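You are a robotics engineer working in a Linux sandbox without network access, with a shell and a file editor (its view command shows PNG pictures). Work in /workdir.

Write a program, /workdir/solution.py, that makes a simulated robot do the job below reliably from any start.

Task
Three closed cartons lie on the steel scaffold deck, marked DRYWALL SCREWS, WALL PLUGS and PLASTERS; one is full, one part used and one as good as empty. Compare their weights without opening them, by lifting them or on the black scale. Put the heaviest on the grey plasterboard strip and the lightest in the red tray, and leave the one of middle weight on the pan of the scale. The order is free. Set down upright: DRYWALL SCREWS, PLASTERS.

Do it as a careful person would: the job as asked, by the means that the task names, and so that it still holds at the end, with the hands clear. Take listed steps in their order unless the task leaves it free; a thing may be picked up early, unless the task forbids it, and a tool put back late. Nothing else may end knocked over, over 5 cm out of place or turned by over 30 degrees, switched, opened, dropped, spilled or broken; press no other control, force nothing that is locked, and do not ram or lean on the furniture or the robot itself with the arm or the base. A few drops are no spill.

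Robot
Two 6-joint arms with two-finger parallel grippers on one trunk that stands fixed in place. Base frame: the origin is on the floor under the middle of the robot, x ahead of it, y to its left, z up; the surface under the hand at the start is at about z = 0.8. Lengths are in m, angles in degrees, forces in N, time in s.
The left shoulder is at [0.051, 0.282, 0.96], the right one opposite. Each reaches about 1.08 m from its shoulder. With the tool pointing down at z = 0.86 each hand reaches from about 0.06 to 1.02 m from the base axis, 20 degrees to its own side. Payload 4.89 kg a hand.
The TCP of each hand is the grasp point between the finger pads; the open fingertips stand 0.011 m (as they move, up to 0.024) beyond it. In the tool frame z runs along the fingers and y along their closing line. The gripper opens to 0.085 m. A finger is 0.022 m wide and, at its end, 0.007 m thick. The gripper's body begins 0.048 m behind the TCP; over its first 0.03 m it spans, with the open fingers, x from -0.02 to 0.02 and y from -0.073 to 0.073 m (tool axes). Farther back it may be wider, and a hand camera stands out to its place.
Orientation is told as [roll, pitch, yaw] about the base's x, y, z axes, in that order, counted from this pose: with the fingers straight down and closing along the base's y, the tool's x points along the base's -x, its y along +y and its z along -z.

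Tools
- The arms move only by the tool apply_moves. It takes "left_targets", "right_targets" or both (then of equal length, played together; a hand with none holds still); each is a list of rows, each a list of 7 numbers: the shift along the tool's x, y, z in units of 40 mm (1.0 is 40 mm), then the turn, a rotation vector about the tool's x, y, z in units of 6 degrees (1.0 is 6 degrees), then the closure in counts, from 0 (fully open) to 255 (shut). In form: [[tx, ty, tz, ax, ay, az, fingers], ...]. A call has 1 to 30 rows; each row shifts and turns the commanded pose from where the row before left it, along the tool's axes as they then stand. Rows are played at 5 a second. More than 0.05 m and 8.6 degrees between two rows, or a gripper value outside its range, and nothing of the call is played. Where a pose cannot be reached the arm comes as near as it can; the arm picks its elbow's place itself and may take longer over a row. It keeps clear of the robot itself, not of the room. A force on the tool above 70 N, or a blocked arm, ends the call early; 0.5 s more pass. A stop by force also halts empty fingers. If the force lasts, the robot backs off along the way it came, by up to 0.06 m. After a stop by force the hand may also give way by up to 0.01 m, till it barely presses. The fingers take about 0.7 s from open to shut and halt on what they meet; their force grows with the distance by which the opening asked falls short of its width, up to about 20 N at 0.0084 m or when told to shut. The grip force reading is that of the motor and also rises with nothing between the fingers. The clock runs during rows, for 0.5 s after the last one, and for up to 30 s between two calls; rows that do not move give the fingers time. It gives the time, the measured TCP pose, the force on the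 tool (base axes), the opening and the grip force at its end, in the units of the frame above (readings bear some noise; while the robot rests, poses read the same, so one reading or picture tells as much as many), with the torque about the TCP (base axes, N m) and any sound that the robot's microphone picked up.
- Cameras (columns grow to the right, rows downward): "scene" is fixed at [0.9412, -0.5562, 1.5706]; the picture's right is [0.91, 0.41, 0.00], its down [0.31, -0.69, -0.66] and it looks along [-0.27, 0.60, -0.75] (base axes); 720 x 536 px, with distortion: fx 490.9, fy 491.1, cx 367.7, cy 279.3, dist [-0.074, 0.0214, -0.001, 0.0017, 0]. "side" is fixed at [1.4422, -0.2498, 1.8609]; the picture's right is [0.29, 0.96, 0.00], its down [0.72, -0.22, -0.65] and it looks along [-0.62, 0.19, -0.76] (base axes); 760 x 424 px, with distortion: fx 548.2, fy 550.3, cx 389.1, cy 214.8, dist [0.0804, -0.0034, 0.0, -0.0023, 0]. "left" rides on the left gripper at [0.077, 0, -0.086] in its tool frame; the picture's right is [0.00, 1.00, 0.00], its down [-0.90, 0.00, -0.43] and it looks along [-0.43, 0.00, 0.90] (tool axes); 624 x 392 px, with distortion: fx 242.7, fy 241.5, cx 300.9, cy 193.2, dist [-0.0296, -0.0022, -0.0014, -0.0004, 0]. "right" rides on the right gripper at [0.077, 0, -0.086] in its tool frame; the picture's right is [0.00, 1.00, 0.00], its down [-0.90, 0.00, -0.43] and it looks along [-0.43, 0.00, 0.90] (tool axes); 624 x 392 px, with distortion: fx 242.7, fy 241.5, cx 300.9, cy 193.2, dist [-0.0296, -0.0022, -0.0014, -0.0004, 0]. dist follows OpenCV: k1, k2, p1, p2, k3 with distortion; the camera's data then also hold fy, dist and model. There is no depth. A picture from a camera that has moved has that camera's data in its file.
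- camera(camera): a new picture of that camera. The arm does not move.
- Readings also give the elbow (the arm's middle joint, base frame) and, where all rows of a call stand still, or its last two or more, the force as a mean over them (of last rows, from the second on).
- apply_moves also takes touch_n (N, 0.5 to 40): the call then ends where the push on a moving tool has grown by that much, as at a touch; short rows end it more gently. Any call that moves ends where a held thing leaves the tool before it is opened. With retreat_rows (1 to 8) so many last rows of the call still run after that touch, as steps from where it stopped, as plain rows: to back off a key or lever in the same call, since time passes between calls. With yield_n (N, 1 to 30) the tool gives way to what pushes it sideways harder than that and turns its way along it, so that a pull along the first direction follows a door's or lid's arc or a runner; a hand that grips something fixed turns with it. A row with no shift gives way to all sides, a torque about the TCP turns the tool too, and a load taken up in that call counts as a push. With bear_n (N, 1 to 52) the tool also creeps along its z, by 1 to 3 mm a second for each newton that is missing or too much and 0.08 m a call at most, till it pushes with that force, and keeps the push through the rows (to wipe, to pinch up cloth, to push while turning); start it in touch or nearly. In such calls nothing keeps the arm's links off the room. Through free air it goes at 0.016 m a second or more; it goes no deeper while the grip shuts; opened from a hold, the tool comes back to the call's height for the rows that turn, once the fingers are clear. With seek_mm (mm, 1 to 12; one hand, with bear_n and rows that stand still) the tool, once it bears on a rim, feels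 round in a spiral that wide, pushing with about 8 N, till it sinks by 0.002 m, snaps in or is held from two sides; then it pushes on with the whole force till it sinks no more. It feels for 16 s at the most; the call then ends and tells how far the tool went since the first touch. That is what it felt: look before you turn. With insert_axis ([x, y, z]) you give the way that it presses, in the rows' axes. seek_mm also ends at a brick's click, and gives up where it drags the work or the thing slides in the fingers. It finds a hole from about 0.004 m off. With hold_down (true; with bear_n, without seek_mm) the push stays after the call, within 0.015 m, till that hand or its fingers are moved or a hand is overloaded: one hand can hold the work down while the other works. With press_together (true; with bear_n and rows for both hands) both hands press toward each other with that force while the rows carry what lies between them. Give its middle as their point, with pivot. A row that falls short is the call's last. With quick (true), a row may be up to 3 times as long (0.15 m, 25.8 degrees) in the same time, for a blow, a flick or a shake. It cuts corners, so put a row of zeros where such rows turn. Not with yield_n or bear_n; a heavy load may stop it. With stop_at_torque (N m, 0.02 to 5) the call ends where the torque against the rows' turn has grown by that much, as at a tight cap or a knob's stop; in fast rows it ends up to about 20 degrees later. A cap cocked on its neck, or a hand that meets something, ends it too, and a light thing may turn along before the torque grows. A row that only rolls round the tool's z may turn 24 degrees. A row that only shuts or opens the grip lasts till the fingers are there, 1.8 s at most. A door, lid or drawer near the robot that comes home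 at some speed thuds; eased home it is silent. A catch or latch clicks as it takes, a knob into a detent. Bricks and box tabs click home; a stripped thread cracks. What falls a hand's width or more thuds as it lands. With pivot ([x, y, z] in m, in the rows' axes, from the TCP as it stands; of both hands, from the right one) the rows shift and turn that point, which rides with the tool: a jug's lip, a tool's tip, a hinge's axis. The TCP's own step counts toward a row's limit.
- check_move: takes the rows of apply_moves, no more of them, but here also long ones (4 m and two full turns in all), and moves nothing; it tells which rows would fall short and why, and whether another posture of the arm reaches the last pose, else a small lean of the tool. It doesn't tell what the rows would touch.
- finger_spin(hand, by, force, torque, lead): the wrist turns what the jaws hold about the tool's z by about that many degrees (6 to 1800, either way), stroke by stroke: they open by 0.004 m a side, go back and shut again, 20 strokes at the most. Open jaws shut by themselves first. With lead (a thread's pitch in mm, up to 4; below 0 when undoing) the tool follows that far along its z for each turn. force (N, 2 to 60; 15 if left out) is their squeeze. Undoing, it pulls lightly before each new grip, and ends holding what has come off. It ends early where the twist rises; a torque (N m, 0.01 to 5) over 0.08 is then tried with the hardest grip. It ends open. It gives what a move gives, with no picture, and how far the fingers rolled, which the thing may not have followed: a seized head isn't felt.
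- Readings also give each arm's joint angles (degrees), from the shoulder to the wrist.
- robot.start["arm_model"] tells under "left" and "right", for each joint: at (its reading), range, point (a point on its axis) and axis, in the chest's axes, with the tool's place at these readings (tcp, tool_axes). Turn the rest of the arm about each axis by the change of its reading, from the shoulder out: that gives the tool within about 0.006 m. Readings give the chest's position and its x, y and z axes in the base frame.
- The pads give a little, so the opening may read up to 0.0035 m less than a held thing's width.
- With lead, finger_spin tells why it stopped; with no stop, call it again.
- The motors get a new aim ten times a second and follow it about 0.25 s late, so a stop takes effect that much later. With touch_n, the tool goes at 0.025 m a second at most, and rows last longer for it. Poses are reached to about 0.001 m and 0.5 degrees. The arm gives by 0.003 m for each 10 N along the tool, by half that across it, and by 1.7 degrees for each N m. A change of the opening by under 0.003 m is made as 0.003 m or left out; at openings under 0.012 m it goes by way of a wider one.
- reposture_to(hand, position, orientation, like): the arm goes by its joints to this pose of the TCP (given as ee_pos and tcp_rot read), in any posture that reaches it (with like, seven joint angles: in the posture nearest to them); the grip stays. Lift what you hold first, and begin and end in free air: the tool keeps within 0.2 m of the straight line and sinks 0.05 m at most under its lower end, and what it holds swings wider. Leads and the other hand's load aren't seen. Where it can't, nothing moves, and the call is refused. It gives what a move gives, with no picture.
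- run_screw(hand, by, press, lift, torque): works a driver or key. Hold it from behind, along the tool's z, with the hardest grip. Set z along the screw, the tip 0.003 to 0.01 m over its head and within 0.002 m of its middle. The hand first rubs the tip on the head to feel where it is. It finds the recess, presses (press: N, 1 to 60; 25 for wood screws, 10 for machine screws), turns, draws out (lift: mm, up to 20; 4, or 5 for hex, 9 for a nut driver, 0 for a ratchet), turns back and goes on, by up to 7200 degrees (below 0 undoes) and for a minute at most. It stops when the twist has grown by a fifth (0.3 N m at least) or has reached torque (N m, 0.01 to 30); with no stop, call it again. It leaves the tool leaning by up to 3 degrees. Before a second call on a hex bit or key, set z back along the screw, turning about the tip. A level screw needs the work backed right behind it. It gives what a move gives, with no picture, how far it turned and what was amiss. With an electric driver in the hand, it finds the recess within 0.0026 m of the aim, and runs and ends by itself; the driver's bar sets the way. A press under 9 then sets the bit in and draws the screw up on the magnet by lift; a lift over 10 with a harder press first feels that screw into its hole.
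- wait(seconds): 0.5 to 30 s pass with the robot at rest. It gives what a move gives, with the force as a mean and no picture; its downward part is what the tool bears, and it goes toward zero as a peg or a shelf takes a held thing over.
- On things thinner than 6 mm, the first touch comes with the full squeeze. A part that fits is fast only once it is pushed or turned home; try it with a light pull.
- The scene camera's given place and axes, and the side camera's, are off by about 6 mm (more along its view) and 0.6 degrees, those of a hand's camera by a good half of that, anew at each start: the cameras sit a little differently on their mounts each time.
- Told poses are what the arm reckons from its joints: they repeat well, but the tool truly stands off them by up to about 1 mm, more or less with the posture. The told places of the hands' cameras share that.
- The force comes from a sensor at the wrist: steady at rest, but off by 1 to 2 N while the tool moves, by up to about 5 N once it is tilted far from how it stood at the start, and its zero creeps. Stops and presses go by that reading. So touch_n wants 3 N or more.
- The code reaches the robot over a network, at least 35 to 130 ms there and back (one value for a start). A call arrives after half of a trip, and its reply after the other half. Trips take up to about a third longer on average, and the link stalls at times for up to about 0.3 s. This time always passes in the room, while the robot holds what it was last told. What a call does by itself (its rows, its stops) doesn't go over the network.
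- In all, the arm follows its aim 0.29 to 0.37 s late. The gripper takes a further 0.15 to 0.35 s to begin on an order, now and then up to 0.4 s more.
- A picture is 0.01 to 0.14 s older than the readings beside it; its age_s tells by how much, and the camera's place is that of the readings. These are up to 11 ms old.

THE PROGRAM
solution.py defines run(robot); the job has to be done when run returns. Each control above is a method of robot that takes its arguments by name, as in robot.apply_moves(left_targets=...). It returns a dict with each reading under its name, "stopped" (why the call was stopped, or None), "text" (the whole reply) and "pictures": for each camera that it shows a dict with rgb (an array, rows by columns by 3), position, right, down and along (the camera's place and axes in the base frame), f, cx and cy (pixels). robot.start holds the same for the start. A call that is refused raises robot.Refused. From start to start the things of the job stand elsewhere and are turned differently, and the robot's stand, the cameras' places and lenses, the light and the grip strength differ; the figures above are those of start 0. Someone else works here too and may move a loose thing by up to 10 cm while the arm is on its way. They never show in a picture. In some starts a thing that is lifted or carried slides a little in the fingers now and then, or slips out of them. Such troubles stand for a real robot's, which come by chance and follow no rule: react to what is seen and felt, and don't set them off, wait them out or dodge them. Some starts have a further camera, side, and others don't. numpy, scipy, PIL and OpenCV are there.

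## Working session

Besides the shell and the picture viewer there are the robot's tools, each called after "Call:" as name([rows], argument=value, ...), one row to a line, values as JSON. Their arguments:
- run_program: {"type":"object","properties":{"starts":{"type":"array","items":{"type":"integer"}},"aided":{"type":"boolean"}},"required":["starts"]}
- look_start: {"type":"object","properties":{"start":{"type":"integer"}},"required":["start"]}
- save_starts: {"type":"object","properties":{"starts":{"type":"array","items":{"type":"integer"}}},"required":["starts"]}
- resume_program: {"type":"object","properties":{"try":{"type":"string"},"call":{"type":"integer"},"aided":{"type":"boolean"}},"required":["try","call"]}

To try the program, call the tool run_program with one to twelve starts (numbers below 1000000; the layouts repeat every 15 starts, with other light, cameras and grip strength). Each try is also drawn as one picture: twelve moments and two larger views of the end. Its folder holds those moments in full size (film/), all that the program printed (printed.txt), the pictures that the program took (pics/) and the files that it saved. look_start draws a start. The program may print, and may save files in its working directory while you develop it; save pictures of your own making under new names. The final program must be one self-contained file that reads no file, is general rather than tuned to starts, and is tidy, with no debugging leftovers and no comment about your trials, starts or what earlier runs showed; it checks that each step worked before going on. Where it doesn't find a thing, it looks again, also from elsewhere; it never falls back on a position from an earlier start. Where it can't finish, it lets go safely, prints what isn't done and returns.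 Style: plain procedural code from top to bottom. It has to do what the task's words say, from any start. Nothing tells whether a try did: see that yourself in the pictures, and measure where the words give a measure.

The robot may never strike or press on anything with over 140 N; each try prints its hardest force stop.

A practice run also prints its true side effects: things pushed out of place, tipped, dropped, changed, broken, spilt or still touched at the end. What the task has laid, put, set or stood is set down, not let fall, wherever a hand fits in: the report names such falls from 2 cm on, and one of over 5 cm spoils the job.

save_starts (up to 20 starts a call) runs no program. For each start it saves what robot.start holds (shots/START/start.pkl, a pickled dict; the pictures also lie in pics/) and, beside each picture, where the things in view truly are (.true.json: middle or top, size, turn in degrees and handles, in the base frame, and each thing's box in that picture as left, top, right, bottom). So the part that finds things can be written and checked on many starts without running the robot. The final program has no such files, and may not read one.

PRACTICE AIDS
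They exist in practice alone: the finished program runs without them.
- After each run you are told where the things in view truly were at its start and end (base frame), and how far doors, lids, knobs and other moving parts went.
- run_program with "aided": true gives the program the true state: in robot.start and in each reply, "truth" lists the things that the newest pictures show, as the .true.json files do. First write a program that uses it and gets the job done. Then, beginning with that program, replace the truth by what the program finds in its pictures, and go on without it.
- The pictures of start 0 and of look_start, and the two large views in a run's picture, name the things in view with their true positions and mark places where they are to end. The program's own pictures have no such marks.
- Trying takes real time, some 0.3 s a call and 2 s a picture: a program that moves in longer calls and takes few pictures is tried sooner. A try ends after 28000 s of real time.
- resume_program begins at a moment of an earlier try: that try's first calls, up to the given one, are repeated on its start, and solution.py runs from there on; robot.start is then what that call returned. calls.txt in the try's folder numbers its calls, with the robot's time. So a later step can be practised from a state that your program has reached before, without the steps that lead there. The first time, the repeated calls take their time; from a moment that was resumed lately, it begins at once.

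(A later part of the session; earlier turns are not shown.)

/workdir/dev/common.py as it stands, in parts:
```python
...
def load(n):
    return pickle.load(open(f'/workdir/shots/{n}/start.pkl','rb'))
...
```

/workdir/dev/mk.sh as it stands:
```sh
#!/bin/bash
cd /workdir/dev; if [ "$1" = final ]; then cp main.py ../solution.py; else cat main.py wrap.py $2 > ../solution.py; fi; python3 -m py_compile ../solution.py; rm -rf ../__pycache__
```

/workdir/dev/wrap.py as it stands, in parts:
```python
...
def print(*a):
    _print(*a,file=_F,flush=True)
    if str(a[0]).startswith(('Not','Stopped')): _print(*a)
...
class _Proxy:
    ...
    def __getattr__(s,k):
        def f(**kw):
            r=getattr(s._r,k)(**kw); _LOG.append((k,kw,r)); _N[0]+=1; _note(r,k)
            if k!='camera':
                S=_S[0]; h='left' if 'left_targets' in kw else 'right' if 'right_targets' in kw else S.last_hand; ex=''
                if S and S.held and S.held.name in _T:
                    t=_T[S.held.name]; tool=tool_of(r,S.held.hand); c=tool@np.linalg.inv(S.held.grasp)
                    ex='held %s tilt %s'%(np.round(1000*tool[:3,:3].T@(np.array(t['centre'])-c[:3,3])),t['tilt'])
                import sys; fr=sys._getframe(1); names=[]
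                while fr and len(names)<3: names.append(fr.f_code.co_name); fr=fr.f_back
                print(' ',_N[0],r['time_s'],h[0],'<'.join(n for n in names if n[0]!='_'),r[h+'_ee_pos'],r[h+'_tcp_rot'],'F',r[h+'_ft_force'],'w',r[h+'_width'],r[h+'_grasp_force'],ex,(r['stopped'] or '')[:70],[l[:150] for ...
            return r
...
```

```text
truly, parts that move: bench scale tare button slides from 0 (shut) to 2 (open) mm: -0 at the start, -0 to -0 on the way, -0 at the end; cordless screwdriver chuck turns from 0 (shut) to 360 (open) degrees: -0 at the start, -0 to -0 on the way, -0 at the end; screwdriver direction switch turns from 0 (shut) to 60 (open) degrees: -0 at the start, -0 to -0 on the way, -0 at the end; cordless screwdriver run button slides from 0 (shut) to 4 (open) mm: -0 at the start, -0 to -0 on the way, -0 at the end; grinder wheel turns from 0 (shut) to 360 (open) degrees: -0 at the start, -0 to -0 on the way, -0 at the end; angle grinder switch turns from 0 (shut) to 60 (open) degrees: -0 at the start, -0 to -0 on the way, -0 at the end; pack A catch turns from 0 (shut) to 28 (open) degrees: -0 at the start, -0 to -0 on the way, -0 at the end
Done: DRYWALL SCREWS (10.7 N) to the plasterboard strip
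Done: WALL PLUGS (4.6 N) to the scale
Done: PLASTERS (0.4 N) to the red tray

start 118: the program ran to its end; ended at 1613 s after 623 calls; force stops 0; side effects: steel square was pushed out of place; reject tray was pushed out of place; picture: runs/013_start118/film.png
truly, at the start (base frame, m): drywall screw box middle [0.615, -0.007, 0.84], turned -140.0 degrees; plasterboard strip middle [0.873, -0.022, 0.81], turned -122.0 degrees; plaster box middle [0.65, 0.1, 0.83], turned 0.0 degrees; reject tray middle [0.88, -0.29, 0.825], turned 0.0 degrees; wall plug box middle [0.63, -0.183, 0.83], turned 117.0 degrees; bench scale pan top [0.67, 0.288, 0.818], turned 0.0 degrees; grinder wheel middle [0.685, -0.348, 0.851], turned to -0.0 degrees (shut 0.0, open 360.0); angle grinder switch middle [0.594, -0.448, 0.877], turned to -0.0 degrees (shut 0.0, open 60.0); angle grinder middle [0.596, -0.467, 0.836], turned 67.0 degrees; bench scale middle [0.67, 0.27, 0.809], turned 0.0 degrees; bench scale tare button middle [0.725, 0.184, 0.819], slid to -0.0 (shut 0.0, open 0.002); battery pack middle [0.536, -0.573, 0.845], turned 67.0 degrees; grinding disc middle [0.772, -0.477, 0.803], turned 30.0 degrees
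truly, at the end (base frame, m): drywall screw box middle [0.891, 0.088, 0.856], turned 171.0 degrees; plasterboard strip middle [0.889, 0.09, 0.809], turned 169.0 degrees; plaster box middle [0.639, 0.097, 0.834], turned 0.0 degrees; reject tray middle [0.662, 0.042, 0.825], turned -37.0 degrees; wall plug box middle [0.673, 0.292, 0.848], turned 90.0 degrees; bench scale pan top [0.67, 0.29, 0.818], turned -1.0 degrees; grinder wheel middle [0.685, -0.348, 0.851], turned to -0.0 degrees (shut 0.0, open 360.0); angle grinder switch middle [0.594, -0.448, 0.877], turned to -0.0 degrees (shut 0.0, open 60.0); bench scale middle [0.67, 0.272, 0.809], turned -1.0 degrees; bench scale tare button middle [0.724, 0.185, 0.819], slid to -0.0 (shut 0.0, open 0.002); angle grinder middle [0.596, -0.467, 0.836], turned 67.0 degrees
truly, parts that move: grinder wheel turns from 0 (shut) to 360 (open) degrees: -0 at the start, -0 to -0 on the way, -0 at the end; angle grinder switch turns from 0 (shut) to 60 (open) degrees: -0 at the start, -0 to -0 on the way, -0 at the end; bench scale tare button slides from 0 (shut) to 2 (open) mm: -0 at the start, -0 to -0 on the way, -0 at the end; screwdriver direction switch turns from 0 (shut) to 60 (open) degrees: -0 at the start, -0 to -0 on the way, -0 at the end; cordless screwdriver chuck turns from 0 (shut) to 360 (open) degrees: -0 at the start, -0 to -0 on the way, -0 at the end; cordless screwdriver run button slides from 0 (shut) to 4 (open) mm: -0 at the start, -0 to -0 on the way, -0 at the end; pack A catch turns from 0 (shut) to 28 (open) degrees: -0 at the start, -0 to -0 on the way, -0 at the end
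Not done: DRYWALL SCREWS (11.1 N) to the plasterboard strip
Done: WALL PLUGS (4.5 N) to the scale
Not done: PLASTERS (0.7 N) to the red tray

start 119: the program ran to its end; ended at 344 s after 187 calls; force stops 0; side effects: none; picture: runs/013_start119/film.png
truly, at the start (base frame, m): drywall screw box middle [0.591, 0.01, 0.84], turned -176.0 degrees; plasterboard strip middle [0.873, -0.022, 0.81], turned -122.0 degrees; plaster box middle [0.722, 0.033, 0.83], turned 71.0 degrees; reject tray middle [0.88, -0.29, 0.825], turned 0.0 degrees; wall plug box middle [0.677, -0.155, 0.83], turned -29.0 degrees; bench scale pan top [0.67, 0.288, 0.818], turned 0.0 degrees; bench scale middle [0.67, 0.27, 0.809], turned 0.0 degrees; bench scale tare button middle [0.725, 0.184, 0.819], slid to -0.0 (shut 0.0, open 0.002); grinder wheel middle [0.685, -0.348, 0.851], turned to -0.0 degrees (shut 0.0, open 360.0); angle grinder switch middle [0.594, -0.448, 0.877], turned to -0.0 degrees (shut 0.0, open 60.0); angle grinder middle [0.596, -0.467, 0.836], turned 67.0 degrees; cordless screwdriver chuck middle [0.796, 0.428, 0.824], turned to -0.0 degrees (shut 0.0, open 360.0); screwdriver direction switch middle [0.868, 0.381, 0.855], turned to -0.0 degrees (shut 0.0, open 60.0); cordless screwdriver run button middle [0.875, 0.407, 0.824], slid to -0.0 (shut 0.0, open 0.004); cordless screwdriver middle [0.894, 0.393, 0.824], turned 144.0 degrees; battery pack middle [0.536, -0.573, 0.845], turned 67.0 degrees
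truly, at the end (base frame, m): drywall screw box middle [0.873, -0.021, 0.856], turned -121.0 degrees; plasterboard strip middle [0.873, -0.022, 0.81], turned -122.0 degrees; plaster box middle [0.883, -0.289, 0.834], turned 91.0 degrees; reject tray middle [0.88, -0.29, 0.825], turned 0.0 degrees; wall plug box middle [0.669, 0.291, 0.848], turned 0.0 degrees; bench scale pan top [0.67, 0.288, 0.818], turned 0.0 degrees; grinder wheel middle [0.685, -0.348, 0.851], turned to -0.0 degrees (shut 0.0, open 360.0); angle grinder switch middle [0.594, -0.448, 0.877], turned to -0.0 degrees (shut 0.0, open 60.0); bench scale middle [0.67, 0.27, 0.809], turned 0.0 degrees; bench scale tare button middle [0.725, 0.184, 0.819], slid to -0.0 (shut 0.0, open 0.002); angle grinder middle [0.596, -0.467, 0.836], turned 67.0 degrees
truly, parts that move: bench scale tare button slides from 0 (shut) to 2 (open) mm: -0 at the start, -0 to -0 on the way, -0 at the end; grinder wheel turns from 0 (shut) to 360 (open) degrees: -0 at the start, -0 to -0 on the way, -0 at the end; angle grinder switch turns from 0 (shut) to 60 (open) degrees: -0 at the start, -0 to -0 on the way, -0 at the end; cordless screwdriver chuck turns from 0 (shut) to 360 (open) degrees: -0 at the start, -0 to -0 on the way, -0 at the end; screwdriver direction switch turns from 0 (shut) to 60 (open) degrees: -0 at the start, -0 to -0 on the way, -0 at the end; cordless screwdriver run button slides from 0 (shut) to 4 (open) mm: -0 at the start, -0 to -0 on the way, -0 at the end; pack A catch turns from 0 (shut) to 28 (open) degrees: -0 at the start, -0 to -0 on the way, -0 at the end
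Done: DRYWALL SCREWS (11.0 N) to the plasterboard strip
Done: WALL PLUGS (4.8 N) to the scale
Done: PLASTERS (0.4 N) to the red tray

start 120: the program ran to its end; ended at 442 s after 239 calls; force stops 0; side effects: none; picture: runs/013_start120/film.png
truly, at the start (base frame, m): drywall screw box middle [0.676, -0.043, 0.84], turned -178.0 degrees; plasterboard strip middle [0.873, -0.022, 0.81], turned -122.0 degrees; plaster box middle [0.571, 0.085, 0.83], turned 172.0 degrees; reject tray middle [0.88, -0.29, 0.825], turned 0.0 degrees; wall plug box middle [0.686, -0.217, 0.83], turned -90.0 degrees; bench scale pan top [0.67, 0.288, 0.818], turned 0.0 degrees; bench scale middle [0.67, 0.27, 0.809], turned 0.0 degrees; bench scale tare button middle [0.725, 0.184, 0.819], slid to -0.0 (shut 0.0, open 0.002); angle grinder switch middle [0.594, -0.448, 0.877], turned to -0.0 degrees (shut 0.0, open 60.0); grinder wheel middle [0.685, -0.348, 0.851], turned to -0.0 degrees (shut 0.0, open 360.0); angle grinder middle [0.596, -0.467, 0.836], turned 67.0 degrees; cordless screwdriver chuck middle [0.796, 0.428, 0.824], turned to -0.0 degrees (shut 0.0, open 360.0); screwdriver direction switch middle [0.868, 0.381, 0.855], turned to -0.0 degrees (shut 0.0, open 60.0); battery pack middle [0.536, -0.573, 0.845], turned 67.0 degrees; cordless screwdriver run button middle [0.875, 0.407, 0.824], slid to -0.0 (shut 0.0, open 0.004); cordless screwdriver middle [0.894, 0.393, 0.824], turned 144.0 degrees
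truly, at the end (base frame, m): drywall screw box middle [0.872, -0.025, 0.856], turned -121.0 degrees; plasterboard strip middle [0.873, -0.022, 0.81], turned -122.0 degrees; plaster box middle [0.881, -0.292, 0.834], turned -180.0 degrees; reject tray middle [0.88, -0.29, 0.825], turned 0.0 degrees; wall plug box middle [0.67, 0.288, 0.848], turned -90.0 degrees; grinder wheel middle [0.685, -0.348, 0.851], turned to -0.0 degrees (shut 0.0, open 360.0); angle grinder switch middle [0.594, -0.448, 0.877], turned to -0.0 degrees (shut 0.0, open 60.0); bench scale middle [0.67, 0.27, 0.809], turned 0.0 degrees; bench scale tare button middle [0.725, 0.184, 0.819], slid to -0.0 (shut 0.0, open 0.002); angle grinder middle [0.596, -0.467, 0.836], turned 67.0 degrees
truly, parts that move: bench scale tare button slides from 0 (shut) to 2 (open) mm: -0 at the start, -0 to -0 on the way, -0 at the end; angle grinder switch turns from 0 (shut) to 60 (open) degrees: -0 at the start, -0 to -0 on the way, -0 at the end; grinder wheel turns from 0 (shut) to 360 (open) degrees: -0 at the start, -0 to -0 on the way, -0 at the end; cordless screwdriver chuck turns from 0 (shut) to 360 (open) degrees: -0 at the start, -0 to -0 on the way, -0 at the end; screwdriver direction switch turns from 0 (shut) to 60 (open) degrees: -0 at the start, -0 to -0 on the way, -0 at the end; cordless screwdriver run button slides from 0 (shut) to 4 (open) mm: -0 at the start, -0 to -0 on the way, -0 at the end; pack A catch turns from 0 (shut) to 28 (open) degrees: -0 at the start, -0 to -0 on the way, -0 at the end
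Done: DRYWALL SCREWS (10.2 N) to the plasterboard strip
Done: WALL PLUGS (5.5 N) to the scale
Done: PLASTERS (0.2 N) to the red tray

start 121: the program ran to its end; ended at 286 s after 160 calls; force stops 0; side effects: none; picture: runs/013_start121/film.png
truly, at the start (base frame, m): drywall screw box middle [0.64, 0.02, 0.84], turned 0.0 degrees; plasterboard strip middle [0.873, 0.028, 0.81], turned -122.0 degrees; plaster box middle [0.58, 0.119, 0.83], turned 35.0 degrees; reject tray middle [0.88, -0.24, 0.825], turned 0.0 degrees; wall plug box middle [0.696, -0.095, 0.83], turned -3.0 degrees; bench scale pan top [0.67, 0.338, 0.818], turned 0.0 degrees; bench scale middle [0.67, 0.32, 0.809], turned 0.0 degrees; grinder wheel middle [0.685, -0.298, 0.851], turned to -0.0 degrees (shut 0.0, open 360.0); bench scale tare button middle [0.725, 0.234, 0.819], slid to -0.0 (shut 0.0, open 0.002); angle grinder switch middle [0.594, -0.398, 0.877], turned to -0.0 degrees (shut 0.0, open 60.0); angle grinder middle [0.596, -0.417, 0.836], turned 67.0 degrees; battery pack middle [0.536, -0.523, 0.845], turned 67.0 degrees; cordless screwdriver chuck middle [0.796, 0.478, 0.824], turned to -0.0 degrees (shut 0.0, open 360.0)
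truly, at the end (base frame, m): drywall screw box middle [0.873, 0.028, 0.856], turned 59.0 degrees; plasterboard strip middle [0.873, 0.028, 0.81], turned -122.0 degrees; plaster box middle [0.881, -0.241, 0.834], turned 1.0 degrees; reject tray middle [0.88, -0.24, 0.825], turned 0.0 degrees; wall plug box middle [0.672, 0.339, 0.848], turned 0.0 degrees; bench scale pan top [0.67, 0.338, 0.818], turned 0.0 degrees; angle grinder switch middle [0.594, -0.398, 0.877], turned to -0.0 degrees (shut 0.0, open 60.0); grinder wheel middle [0.685, -0.298, 0.851], turned to -0.0 degrees (shut 0.0, open 360.0); angle grinder middle [0.596, -0.417, 0.836], turned 67.0 degrees; bench scale middle [0.67, 0.32, 0.809], turned 0.0 degrees; bench scale tare button middle [0.725, 0.234, 0.819], slid to -0.0 (shut 0.0, open 0.002); battery pack middle [0.536, -0.523, 0.845], turned 67.0 degrees
truly, parts that move: grinder wheel turns from 0 (shut) to 360 (open) degrees: -0 at the start, -0 to -0 on the way, -0 at the end; bench scale tare button slides from 0 (shut) to 2 (open) mm: -0 at the start, -0 to -0 on the way, -0 at the end; angle grinder switch turns from 0 (shut) to 60 (open) degrees: -0 at the start, -0 to -0 on the way, -0 at the end; cordless screwdriver chuck turns from 0 (shut) to 360 (open) degrees: -0 at the start, -0 to -0 on the way, -0 at the end; screwdriver direction switch turns from 0 (shut) to 60 (open) degrees: -0 at the start, -0 to -0 on the way, -0 at the end; cordless screwdriver run button slides from 0 (shut) to 4 (open) mm: -0 at the start, -0 to -0 on the way, -0 at the end; pack A catch turns from 0 (shut) to 28 (open) degrees: -0 at the start, -0 to -0 on the way, -0 at the end
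Done: DRYWALL SCREWS (11.1 N) to the plasterboard strip
Done: WALL PLUGS (4.7 N) to the scale
Done: PLASTERS (0.3 N) to the red tray

start 122: the program ran to its end; ended at 299 s after 162 calls; force stops 0; side effects: none; picture: runs/013_start122/film.png
truly, at the start (base frame, m): drywall screw box middle [0.489, 0.012, 0.84], turned 129.0 degrees; plasterboard strip middle [0.773, 0.028, 0.81], turned -122.0 degrees; plaster box middle [0.469, 0.148, 0.83], turned 15.0 degrees; reject tray middle [0.78, -0.24, 0.825], turned 0.0 degrees; wall plug box middle [0.585, -0.137, 0.83], turned -91.0 degrees; bench scale pan top [0.57, 0.338, 0.818], turned 0.0 degrees; grinder wheel middle [0.585, -0.298, 0.851], turned to -0.0 degrees (shut 0.0, open 360.0); angle grinder switch middle [0.494, -0.398, 0.877], turned to -0.0 degrees (shut 0.0, open 60.0); angle grinder middle [0.496, -0.417, 0.836], turned 67.0 degrees; bench scale middle [0.57, 0.32, 0.809], turned 0.0 degrees; bench scale tare button middle [0.625, 0.234, 0.819], slid to -0.0 (shut 0.0, open 0.002); grinding disc middle [0.672, -0.427, 0.803], turned 30.0 degrees; steel square middle [0.76, -0.064, 0.802], turned -22.0 degrees; battery pack middle [0.436, -0.523, 0.845], turned 67.0 degrees; cordless screwdriver chuck middle [0.696, 0.478, 0.824], turned to -0.0 degrees (shut 0.0, open 360.0); screwdriver direction switch middle [0.768, 0.431, 0.855], turned to -0.0 degrees (shut 0.0, open 60.0)
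truly, at the end (base frame, m): drywall screw box middle [0.771, 0.03, 0.856], turned -121.0 degrees; plasterboard strip middle [0.773, 0.028, 0.81], turned -122.0 degrees; plaster box middle [0.781, -0.238, 0.834], turned 1.0 degrees; reject tray middle [0.78, -0.24, 0.825], turned 0.0 degrees; wall plug box middle [0.571, 0.34, 0.848], turned -90.0 degrees; bench scale pan top [0.57, 0.338, 0.818], turned 0.0 degrees; grinder wheel middle [0.585, -0.298, 0.851], turned to -0.0 degrees (shut 0.0, open 360.0); angle grinder switch middle [0.494, -0.398, 0.877], turned to -0.0 degrees (shut 0.0, open 60.0); bench scale tare button middle [0.625, 0.234, 0.819], slid to -0.0 (shut 0.0, open 0.002); bench scale middle [0.57, 0.32, 0.809], turned 0.0 degrees; angle grinder middle [0.496, -0.417, 0.836], turned 67.0 degrees; screwdriver direction switch middle [0.768, 0.431, 0.855], turned to -0.0 degrees (shut 0.0, open 60.0); grinding disc middle [0.672, -0.427, 0.803], turned 30.0 degrees; cordless screwdriver chuck middle [0.696, 0.478, 0.824], turned to -0.0 degrees (shut 0.0, open 360.0); steel square middle [0.76, -0.064, 0.802], turned -22.0 degrees; battery pack middle [0.436, -0.523, 0.845], turned 67.0 degrees
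truly, parts that move: grinder wheel turns from 0 (shut) to 360 (open) degrees: -0 at the start, -0 to -0 on the way, -0 at the end; angle grinder switch turns from 0 (shut) to 60 (open) degrees: -0 at the start, -0 to -0 on the way, -0 at the end; bench scale tare button slides from 0 (shut) to 2 (open) mm: -0 at the start, -0 to -0 on the way, -0 at the end; cordless screwdriver chuck turns from 0 (shut) to 360 (open) degrees: -0 at the start, -0 to -0 on the way, -0 at the end; screwdriver direction switch turns from 0 (shut) to 60 (open) degrees: -0 at the start, -0 to -0 on the way, -0 at the end; cordless screwdriver run button slides from 0 (shut) to 4 (open) mm: -0 at the start, -0 to -0 on the way, -0 at the end; pack A catch turns from 0 (shut) to 28 (open) degrees: -0 at the start, -0 to -0 on the way, -0 at the end
Done: DRYWALL SCREWS (11.5 N) to the plasterboard strip
Done: WALL PLUGS (4.9 N) to the scale
Done: PLASTERS (0.1 N) to the red tray
```

```bash
cd /workdir/runs; ls 013_start111 | head; ls 013_start111/pics | wc -l; head -c 1500 013_start114/calls.txt
```

```text
calls.txt
film
film.png
pics
printed.txt
solution.py
1380
1 2.5 s apply_moves
2 2.5 s camera
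3 5.0 s apply_moves
4 5.0 s camera
5 7.3 s apply_moves
6 7.4 s camera
7 9.7 s apply_moves
8 9.7 s camera
9 9.8 s camera
10 9.8 s camera
11 26.5 s apply_moves
12 29.2 s apply_moves
13 29.2 s camera
14 31.4 s apply_moves
15 31.4 s camera
16 33.4 s apply_moves
17 38.8 s apply_moves
18 40.2 s wait
19 41.5 s apply_moves
20 43.1 s apply_moves
21 44.5 s wait
22 45.8 s apply_moves
23 47.6 s apply_moves
24 49.3 s apply_moves
25 50.7 s wait
26 52.6 s apply_moves
27 55.2 s apply_moves
28 56.4 s apply_moves
29 58.5 s apply_moves
30 58.6 s camera
31 60.5 s apply_moves
32 63.6 s apply_moves
33 63.6 s camera
34 66.3 s apply_moves
35 66.3 s camera
36 68.1 s apply_moves
37 73.6 s apply_moves
38 74.9 s wait
39 76.2 s apply_moves
40 77.9 s apply_moves
41 79.2 s wait
42 80.5 s apply_moves
43 82.4 s apply_moves
44 84.1 s apply_moves
45 85.4 s wait
46 87.3 s apply_moves
47 89.8 s apply_moves
48 91.1 s apply_moves
49 93.2 s apply_moves
50 93.2 s camera
51 95.2 s apply_moves
52 98.6 s apply_moves
53 101.7 s apply_moves
54 101.8 s camera
55 104.3 s apply_moves
56 104.3 s camera
57 106.0 s apply_moves
58 111.1 s apply_moves
59 112.4 s wait
60 113.7 s apply_moves
61 115.4 s apply_moves
62 116.7 s wait
63 118.6 s apply_moves
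64 120.3 s apply_moves
65 121.6 s wait
66 123.3 s apply_moves
67 126.3 s apply_moves
68 127.6 s apply_moves
69 129.7 s apply_moves
70 129.7 s camera
71 132.2 s apply_moves
72 135.1 s apply_moves
73 135.2 s camera
74 137.4 s apply_moves
75 137.4 s c
```

View /workdir/runs/013_start118/film.png

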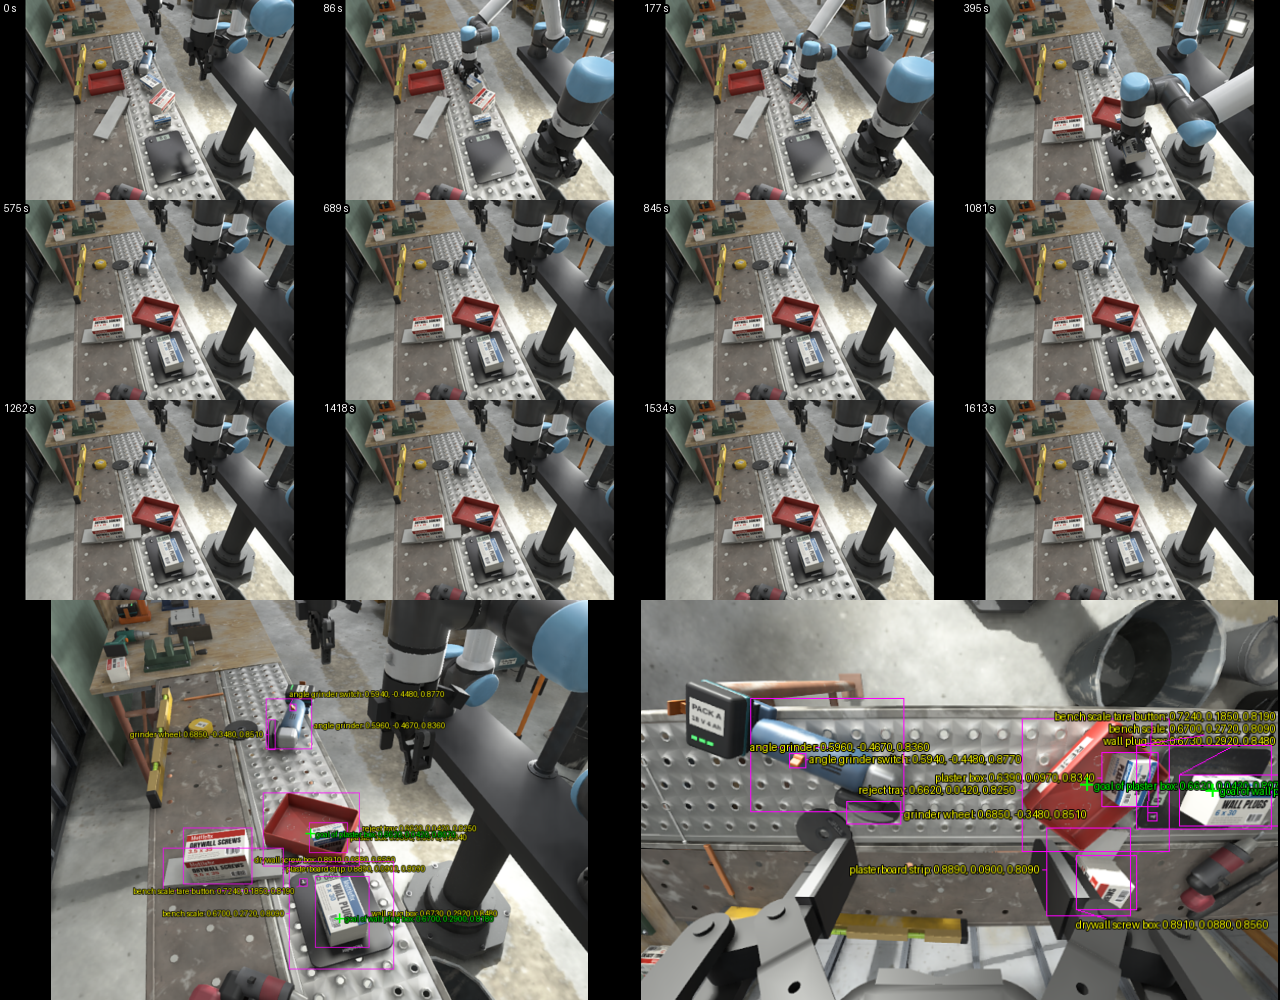

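```bash
cd /workdir/runs; ls 013_start118/pics | grep png | head -50 | tr '\n' ' '; echo; awk '$2>150 && $2<345 {printf "%s:%s:%s ",$1,$2,substr($4,1,1)}' 013_start118/calls.txt; echo; cat 013_start118/pics/030_*.json | head -c 600
```

```text
000_left.png 000_right.png 000_scene.png 000_side.png 002_right.png 004_left.png 007_right.png 009_left.png 010_scene.png 011_side.png 015_right.png 017_right.png 037_right.png 041_right.png 043_right.png 062_right.png 064_right.png 066_right.png 086_right.png 089_right.png 092_right.png 108_right.png 112_right.png 114_right.png 130_scene.png 131_side.png 132_right.png 137_right.png 141_right.png 143_right.png 159_scene.png 160_side.png 161_right.png 173_right.png 175_left.png 178_right.png 180_left.png 181_scene.png 182_side.png 186_left.png 188_left.png 206_left.png 208_right.png 210_left.png 212_right.png 213_scene.png 214_side.png 218_left.png 220_left.png 234_scene.png 
84:151.4:a 85:154.1:a 86:155.3:a 87:157.4:a 88:157.5:c 89:160.1:a 90:162.9:a 91:163.0:c 92:165.1:a 93:165.2:c 94:167.1:a 95:172.6:a 96:173.9:w 97:175.4:a 98:177.0:a 99:178.4:w 100:180.2:a 101:182.1:a 102:183.8:a 103:185.1:w 104:187.0:a 105:190.5:a 106:190.5:c 107:190.6:c 108:190.8:c 109:193.5:a 110:195.9:a 111:197.2:a 112:199.3:a 113:199.3:c 114:201.4:a 115:204.8:a 116:204.9:c 117:208.4:a 118:208.4:c 119:210.3:a 120:215.3:a 121:216.7:w 122:217.9:a 123:219.6:a 124:220.9:w 125:222.8:a 126:224.4:a 127:225.8:w 128:227.3:a 129:231.0:a 130:232.9:a 131:236.3:a 132:236.4:c 133:236.4:c 134:236.5:c 135:239.9:a 136:241.3:a 137:243.1:a 138:246.1:a 139:249.6:a 140:251.2:a 141:252.5:a 142:253.8:a 143:255.8:a 144:258.9:a 145:258.9:c 146:261.8:a 147:261.9:c 148:264.1:a 149:264.2:c 150:266.4:a 151:266.5:c 152:266.5:c 153:266.6:c 154:291.5:a 155:295.0:a 156:295.0:c 157:297.5:a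 158:297.6:c 159:299.4:a 160:304.8:a 161:306.2:w 162:307.5:a 163:309.1:a 164:310.4:w 165:312.5:a 166:314.4:a 167:316.0:a 168:317.4:w 169:319.1:a 170:320.9:a 171:322.2:a 172:324.2:a 173:327.5:a 174:327.5:c 175:330.4:a 176:330.4:c 177:332.7:a 178:332.8:c 179:335.0:a 180:335.1:c 181:335.1:c 182:335.2:c cat: '013_start118/pics/030_*.json': No such file or directory
```

```bash
cd /workdir/dev; cat > mont.py <<'E'
import sys,cv2,glob,json,numpy as np
run=sys.argv[1]; lo,hi=int(sys.argv[2]),int(sys.argv[3]); cams=sys.argv[4].split(',') if len(sys.argv)>4 else None; step=int(sys.argv[5]) if len(sys.argv)>5 else 1
fs=sorted(glob.glob(f'../runs/{run}/pics/*.png'),key=lambda f:int(f.split('/')[-1].split('_')[0])); tiles=[]
for f in fs:
    n,c=f.split('/')[-1][:-4].split('_')
    if lo<=int(n)<=hi and (not cams or c in cams):
        im=cv2.resize(cv2.imread(f),(480,310),interpolation=cv2.INTER_AREA); p=json.load(open(f[:-4]+'.json'))
        cv2.putText(im,f'{n} {c} '+(str(np.round(p['position'],2)) if c in('left','right') else ''),(4,16),0,.5,(0,255,255),1); tiles.append(im)
tiles=tiles[::step][:12]
while len(tiles)%3: tiles.append(0*tiles[0])
cv2.imwrite('a.jpg',np.vstack([np.hstack(tiles[k:k+3]) for k in range(0,len(tiles),3)]))
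E
python3 mont.py 013_start118 141 182
```

```text
(no output)
```

View /workdir/dev/a.jpg

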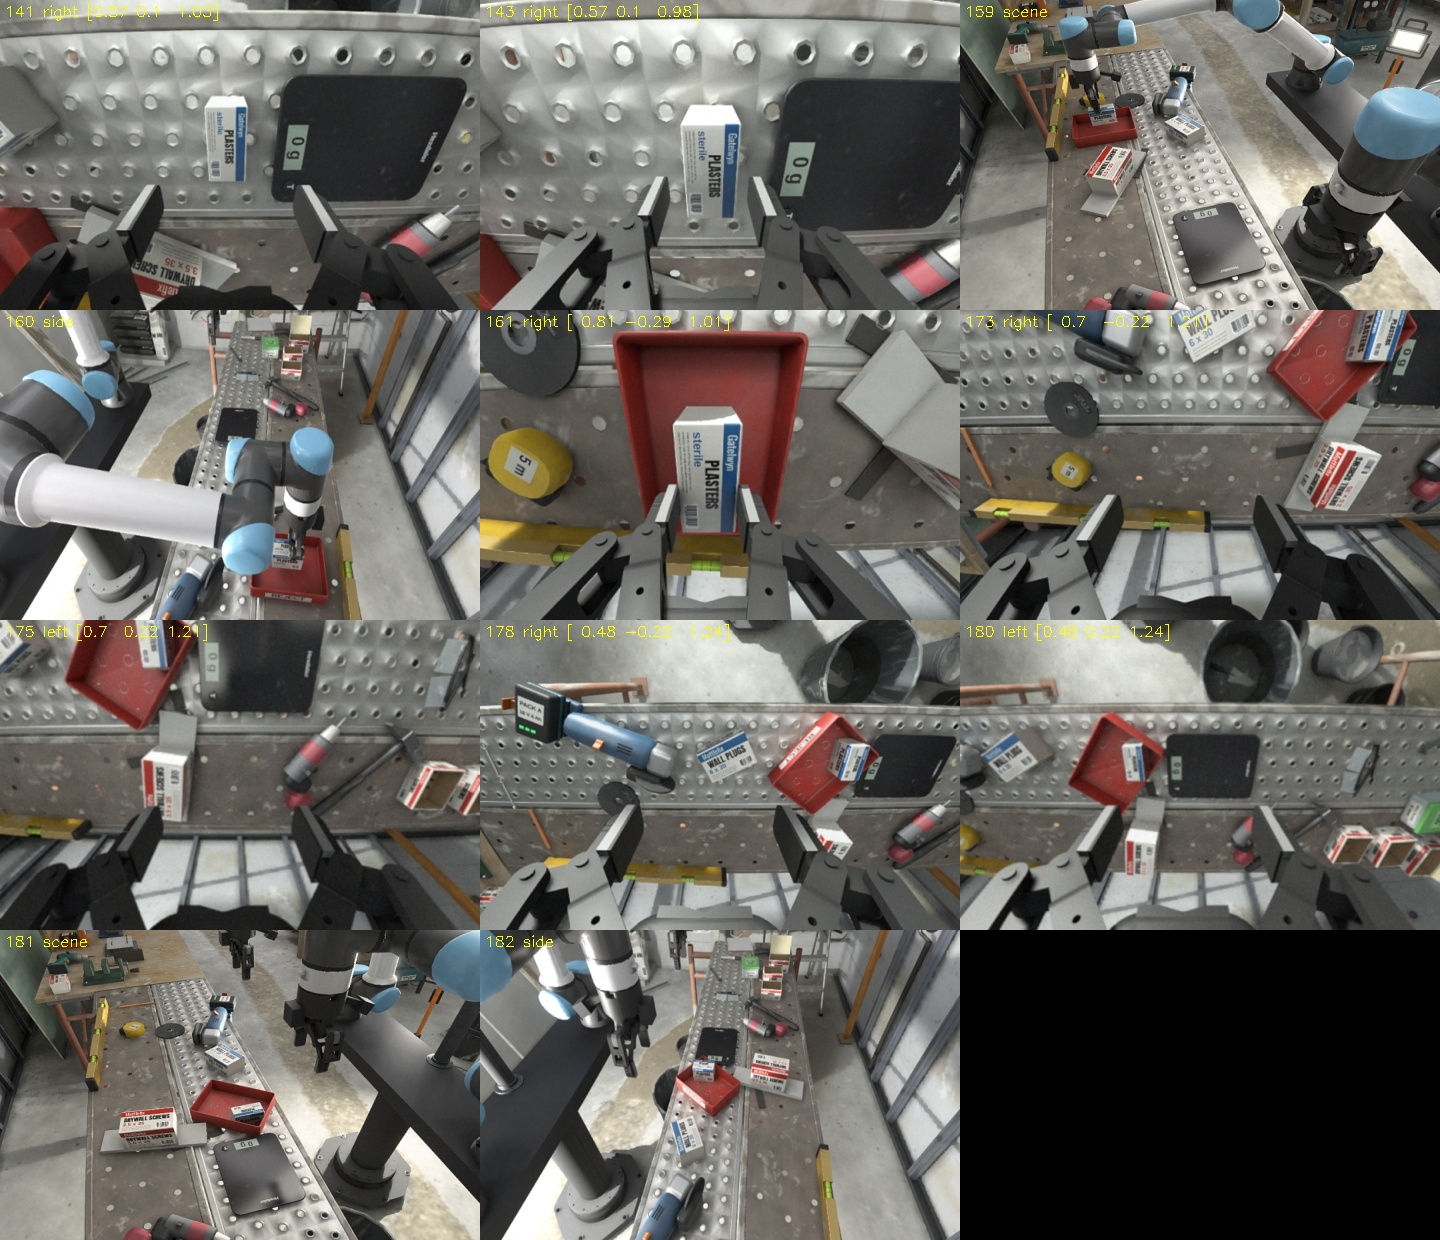

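```bash
cd /workdir/dev; python3 - <<'E'
import glob,json,numpy as np
for run in ('013_start114','013_start111'):
    fs=sorted(glob.glob(f'../runs/{run}/pics/*.png'),key=lambda f:int(f.split('/')[-1].split('_')[0])); out=[]
    for f in fs[4:75]:
        n,c=f.split('/')[-1][:-4].split('_'); p=json.load(open(f[:-4]+'.json'))
        out.append(n+c[0]+('(%.2f %.2f %.2f)'%tuple(p['position']) if c in('left','right') else ''))
    print(run,*out)
E
```

```text
013_start114 002r(0.70 -0.22 1.21) 005l(0.70 0.22 1.21) 007r(0.48 -0.22 1.24) 009l(0.48 0.22 1.24) 010s 011s 015r(0.49 -0.05 1.01) 017r(0.49 -0.05 1.00) 037r(0.49 -0.05 1.00) 041r(0.64 -0.26 1.01) 043r(0.64 -0.26 0.98) 062r(0.64 -0.26 0.98) 067l(0.73 0.24 1.01) 070l(0.73 0.24 0.98) 087l(0.72 0.24 0.98) 091l(0.49 -0.05 1.01) 093l(0.49 -0.05 1.00) 109s 110s 111l(0.78 -0.09 0.99) 117l(0.78 -0.09 1.02) 120l(0.64 -0.26 1.03) 122l(0.64 -0.26 0.98) 142l(0.70 0.22 1.21) 145r(0.70 -0.22 1.21) 147l(0.48 0.22 1.24) 149r(0.48 -0.22 1.24) 150s 151s 155l(0.63 -0.05 1.01) 157l(0.63 -0.05 0.98) 172s 173s 174l(0.62 0.21 0.98) 179l(0.62 0.21 1.00) 183l(0.72 0.24 1.01) 185l(0.72 0.24 0.98) 200l(0.73 0.24 1.02) 202l(0.72 0.24 1.01) 205l(0.72 0.24 0.98) 223l(0.66 0.15 0.99) 228r(0.66 0.15 1.01) 230r(0.66 0.15 0.98) 240r(0.70 -0.22 1.21) 242l(0.70 0.22 1.21) 244r(0.48 -0.22 1.24) 246l(0.48 0.22 1.24) 247s 248s 251r(0.65 0.15 1.01) 253r(0.65 0.15 0.98) 263r(0.70 -0.22 1.21) 265l(0.70 0.22 1.21) 267r(0.48 -0.22 1.24) 270l(0.48 0.22 1.24) 271s 272s 275r(0.66 0.15 1.01) 277r(0.66 0.15 0.98) 287r(0.70 -0.22 1.21) 289l(0.70 0.22 1.21) 291r(0.48 -0.22 1.24) 293l(0.48 0.22 1.24) 294s 295s 298r(0.65 0.15 1.01) 300r(0.65 0.15 0.98) 310r(0.70 -0.22 1.21) 312l(0.70 0.22 1.20) 314r(0.48 -0.22 1.24) 316l(0.48 0.22 1.24)
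013_start111 002r(0.70 -0.22 1.21) 004l(0.70 0.22 1.21) 007r(0.48 -0.22 1.24) 009l(0.48 0.22 1.24) 010s 011s 015r(0.51 -0.25 1.01) 018r(0.51 -0.25 0.98) 037r(0.51 -0.25 0.98) 041r(0.72 0.11 1.01) 043r(0.72 0.12 0.98) 061r(0.72 0.12 0.99) 065r(0.60 -0.05 1.01) 067r(0.60 -0.06 1.00) 085r(0.60 -0.06 1.01) 089r(0.60 -0.06 1.01) 091r(0.60 -0.06 1.00) 107s 108s 109r(0.84 -0.14 0.99) 115r(0.84 -0.14 1.02) 118r(0.72 0.11 1.03) 121r(0.72 0.12 0.98) 137s 138s 139r(0.88 -0.26 1.01) 144r(0.88 -0.26 1.01) 147r(0.70 -0.22 1.21) 149l(0.70 0.22 1.21) 151r(0.48 -0.22 1.24) 153l(0.48 0.22 1.24) 154s 155s 158r(0.37 -0.15 1.14) 160l(0.37 0.15 1.14) 162r(0.57 -0.41 1.14) 164l(0.57 0.41 1.14) 166r(0.85 -0.37 1.12) 169l(0.85 0.37 1.12) 170s 171s 174r(0.84 -0.10 1.11) 176l(0.84 0.10 1.11) 178r(0.62 -0.18 1.09) 180l(0.62 0.18 1.08) 183r(0.56 -0.11 1.11) 185l(0.55 0.11 1.11) 187r(0.52 -0.42 1.24) 189l(0.52 0.42 1.24) 190s 191s 195l(0.51 -0.25 1.01) 197l(0.51 -0.25 0.98) 213s 214s 215l(0.60 0.24 0.97) 220l(0.60 0.24 1.00) 223l(0.70 0.22 1.21) 225r(0.70 -0.22 1.21) 227l(0.48 0.22 1.24) 230r(0.49 -0.22 1.24) 231s 232s 235l(0.37 0.15 1.14) 237r(0.38 -0.15 1.14) 239l(0.57 0.41 1.14) 241r(0.57 -0.41 1.14) 243l(0.85 0.38 1.11) 245r(0.85 -0.38 1.12) 246s 247s
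```

View /workdir/runs/013_start111/film.png

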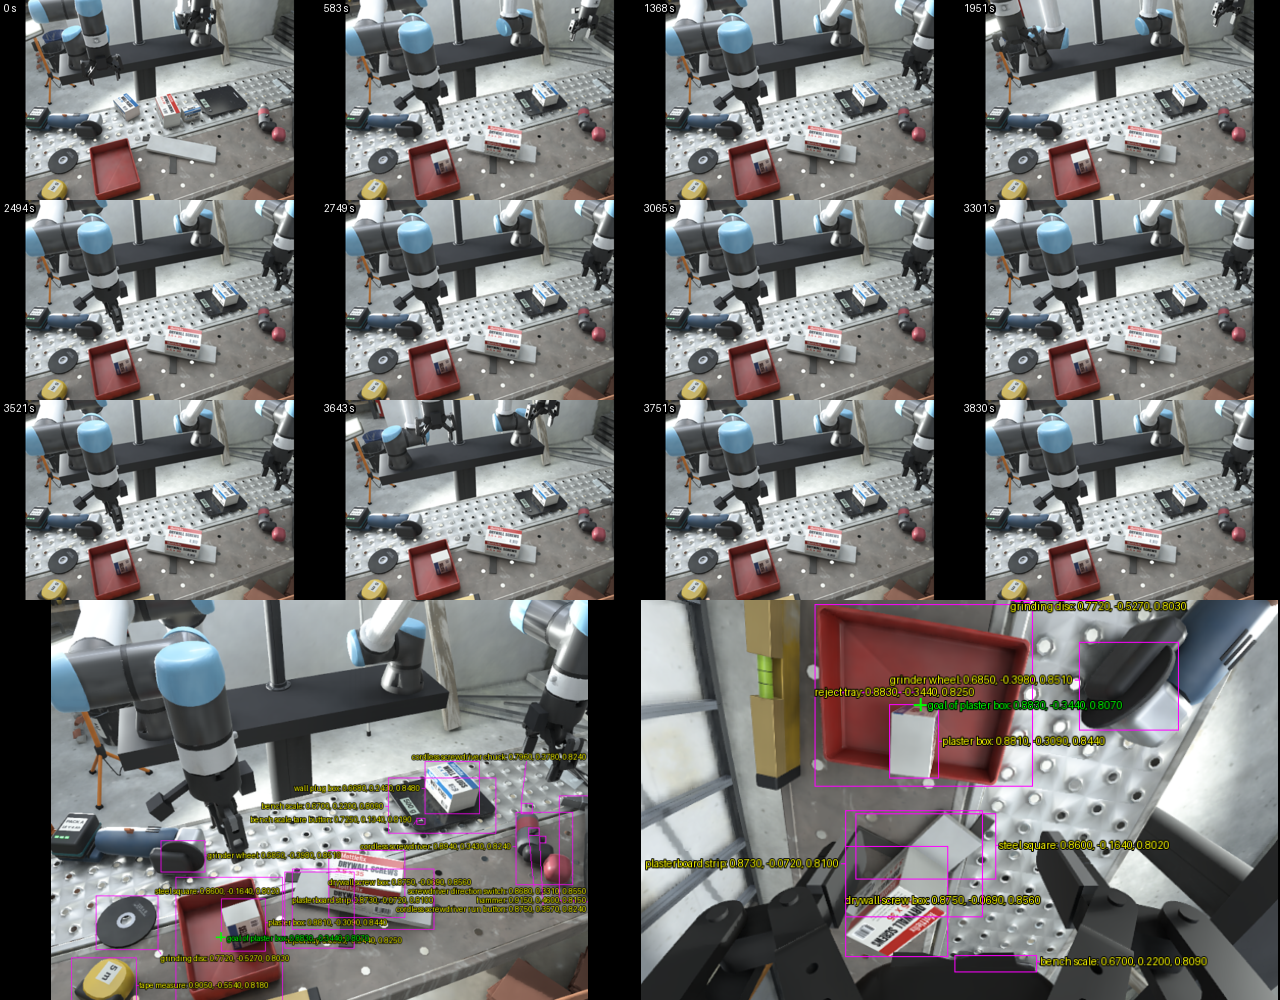

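```bash
cd /workdir/dev; python3 - <<'E'
import cv2,glob,numpy as np
def tile(run,n):
    f=glob.glob(f'../runs/013_start{run}/pics/{n:03d}_*.png')[0]; im=cv2.resize(cv2.imread(f),(480,302),interpolation=cv2.INTER_AREA); cv2.putText(im,f'{run}: {n}',(4,16),0,.55,(0,255,255),2); return im
T=[tile(111,n) for n in (121,137,139,144,147,174)]+[tile(114,n) for n in (185,200,223,230,253,277)]
cv2.imwrite('a.jpg',np.vstack([np.hstack(T[k:k+3]) for k in range(0,12,3)]))
E
awk '$1>150 && $1<215 {printf "%s:%s:%s ",$1,$2,substr($4,1,1)}' ../runs/013_start114/calls.txt
```

```text
151:278.9:a 152:283.6:a 153:283.6:c 154:286.3:a 155:286.3:c 156:288.1:a 157:293.2:a 158:294.5:w 159:295.8:a 160:297.5:a 161:298.8:w 162:301.4:a 163:302.6:a 164:303.9:w 165:305.1:a 166:306.4:a 167:307.7:a 168:309.8:a 169:309.8:c 170:312.1:a 171:312.1:c 172:314.6:a 173:314.6:c 174:316.5:a 175:321.6:a 176:322.9:w 177:324.2:a 178:325.9:a 179:327.2:w 180:328.6:a 181:330.5:a 182:332.1:a 183:333.5:w 184:335.3:a 185:337.6:a 186:340.6:a 187:343.2:a 188:344.5:a 189:346.6:a 190:346.7:c 191:348.7:a 192:352.0:a 193:356.1:a 194:356.1:c 195:358.7:a 196:358.8:c 197:360.7:a 198:365.8:a 199:367.1:w 200:368.4:a 201:369.7:a 202:371.7:a 203:373.4:a 204:376.5:a 205:376.6:c 206:379.5:a 207:379.5:c 208:381.8:a 209:381.8:c 210:384.1:a 211:384.2:c 212:384.2:c 213:384.3:c 214:397.4:a 
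```

View /workdir/dev/a.jpg

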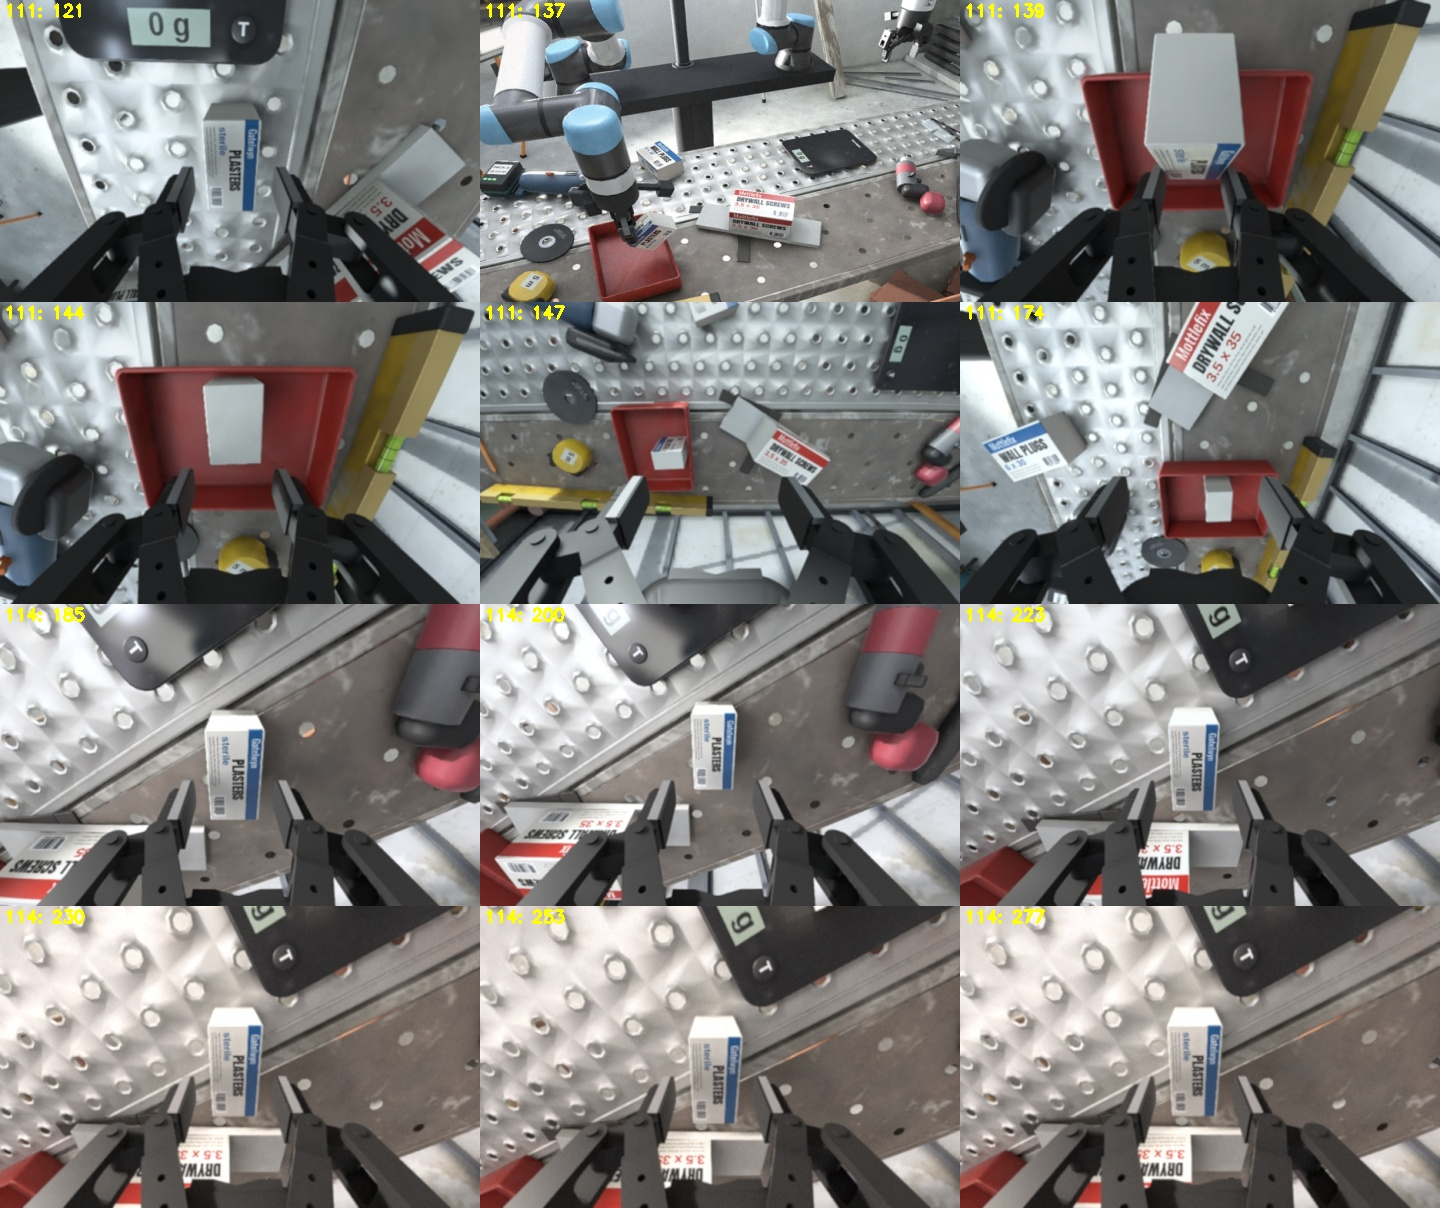

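```bash
cd /workdir/dev; python3 - <<'E'
s=open('wrap.py').read()
s=s.replace("            r=getattr(s._r,k)(**kw);","            if _N[0]==_CAP: _N[0]+=1; raise RuntimeError('call cap')\n            r=getattr(s._r,k)(**kw);").replace("_T={};","_CAP=600; _T={};")
open('wrap.py','w').write(s)
E
echo "_CAP=225" > cap.py; ./mk.sh dev cap.py
```

```text
(no output)
```

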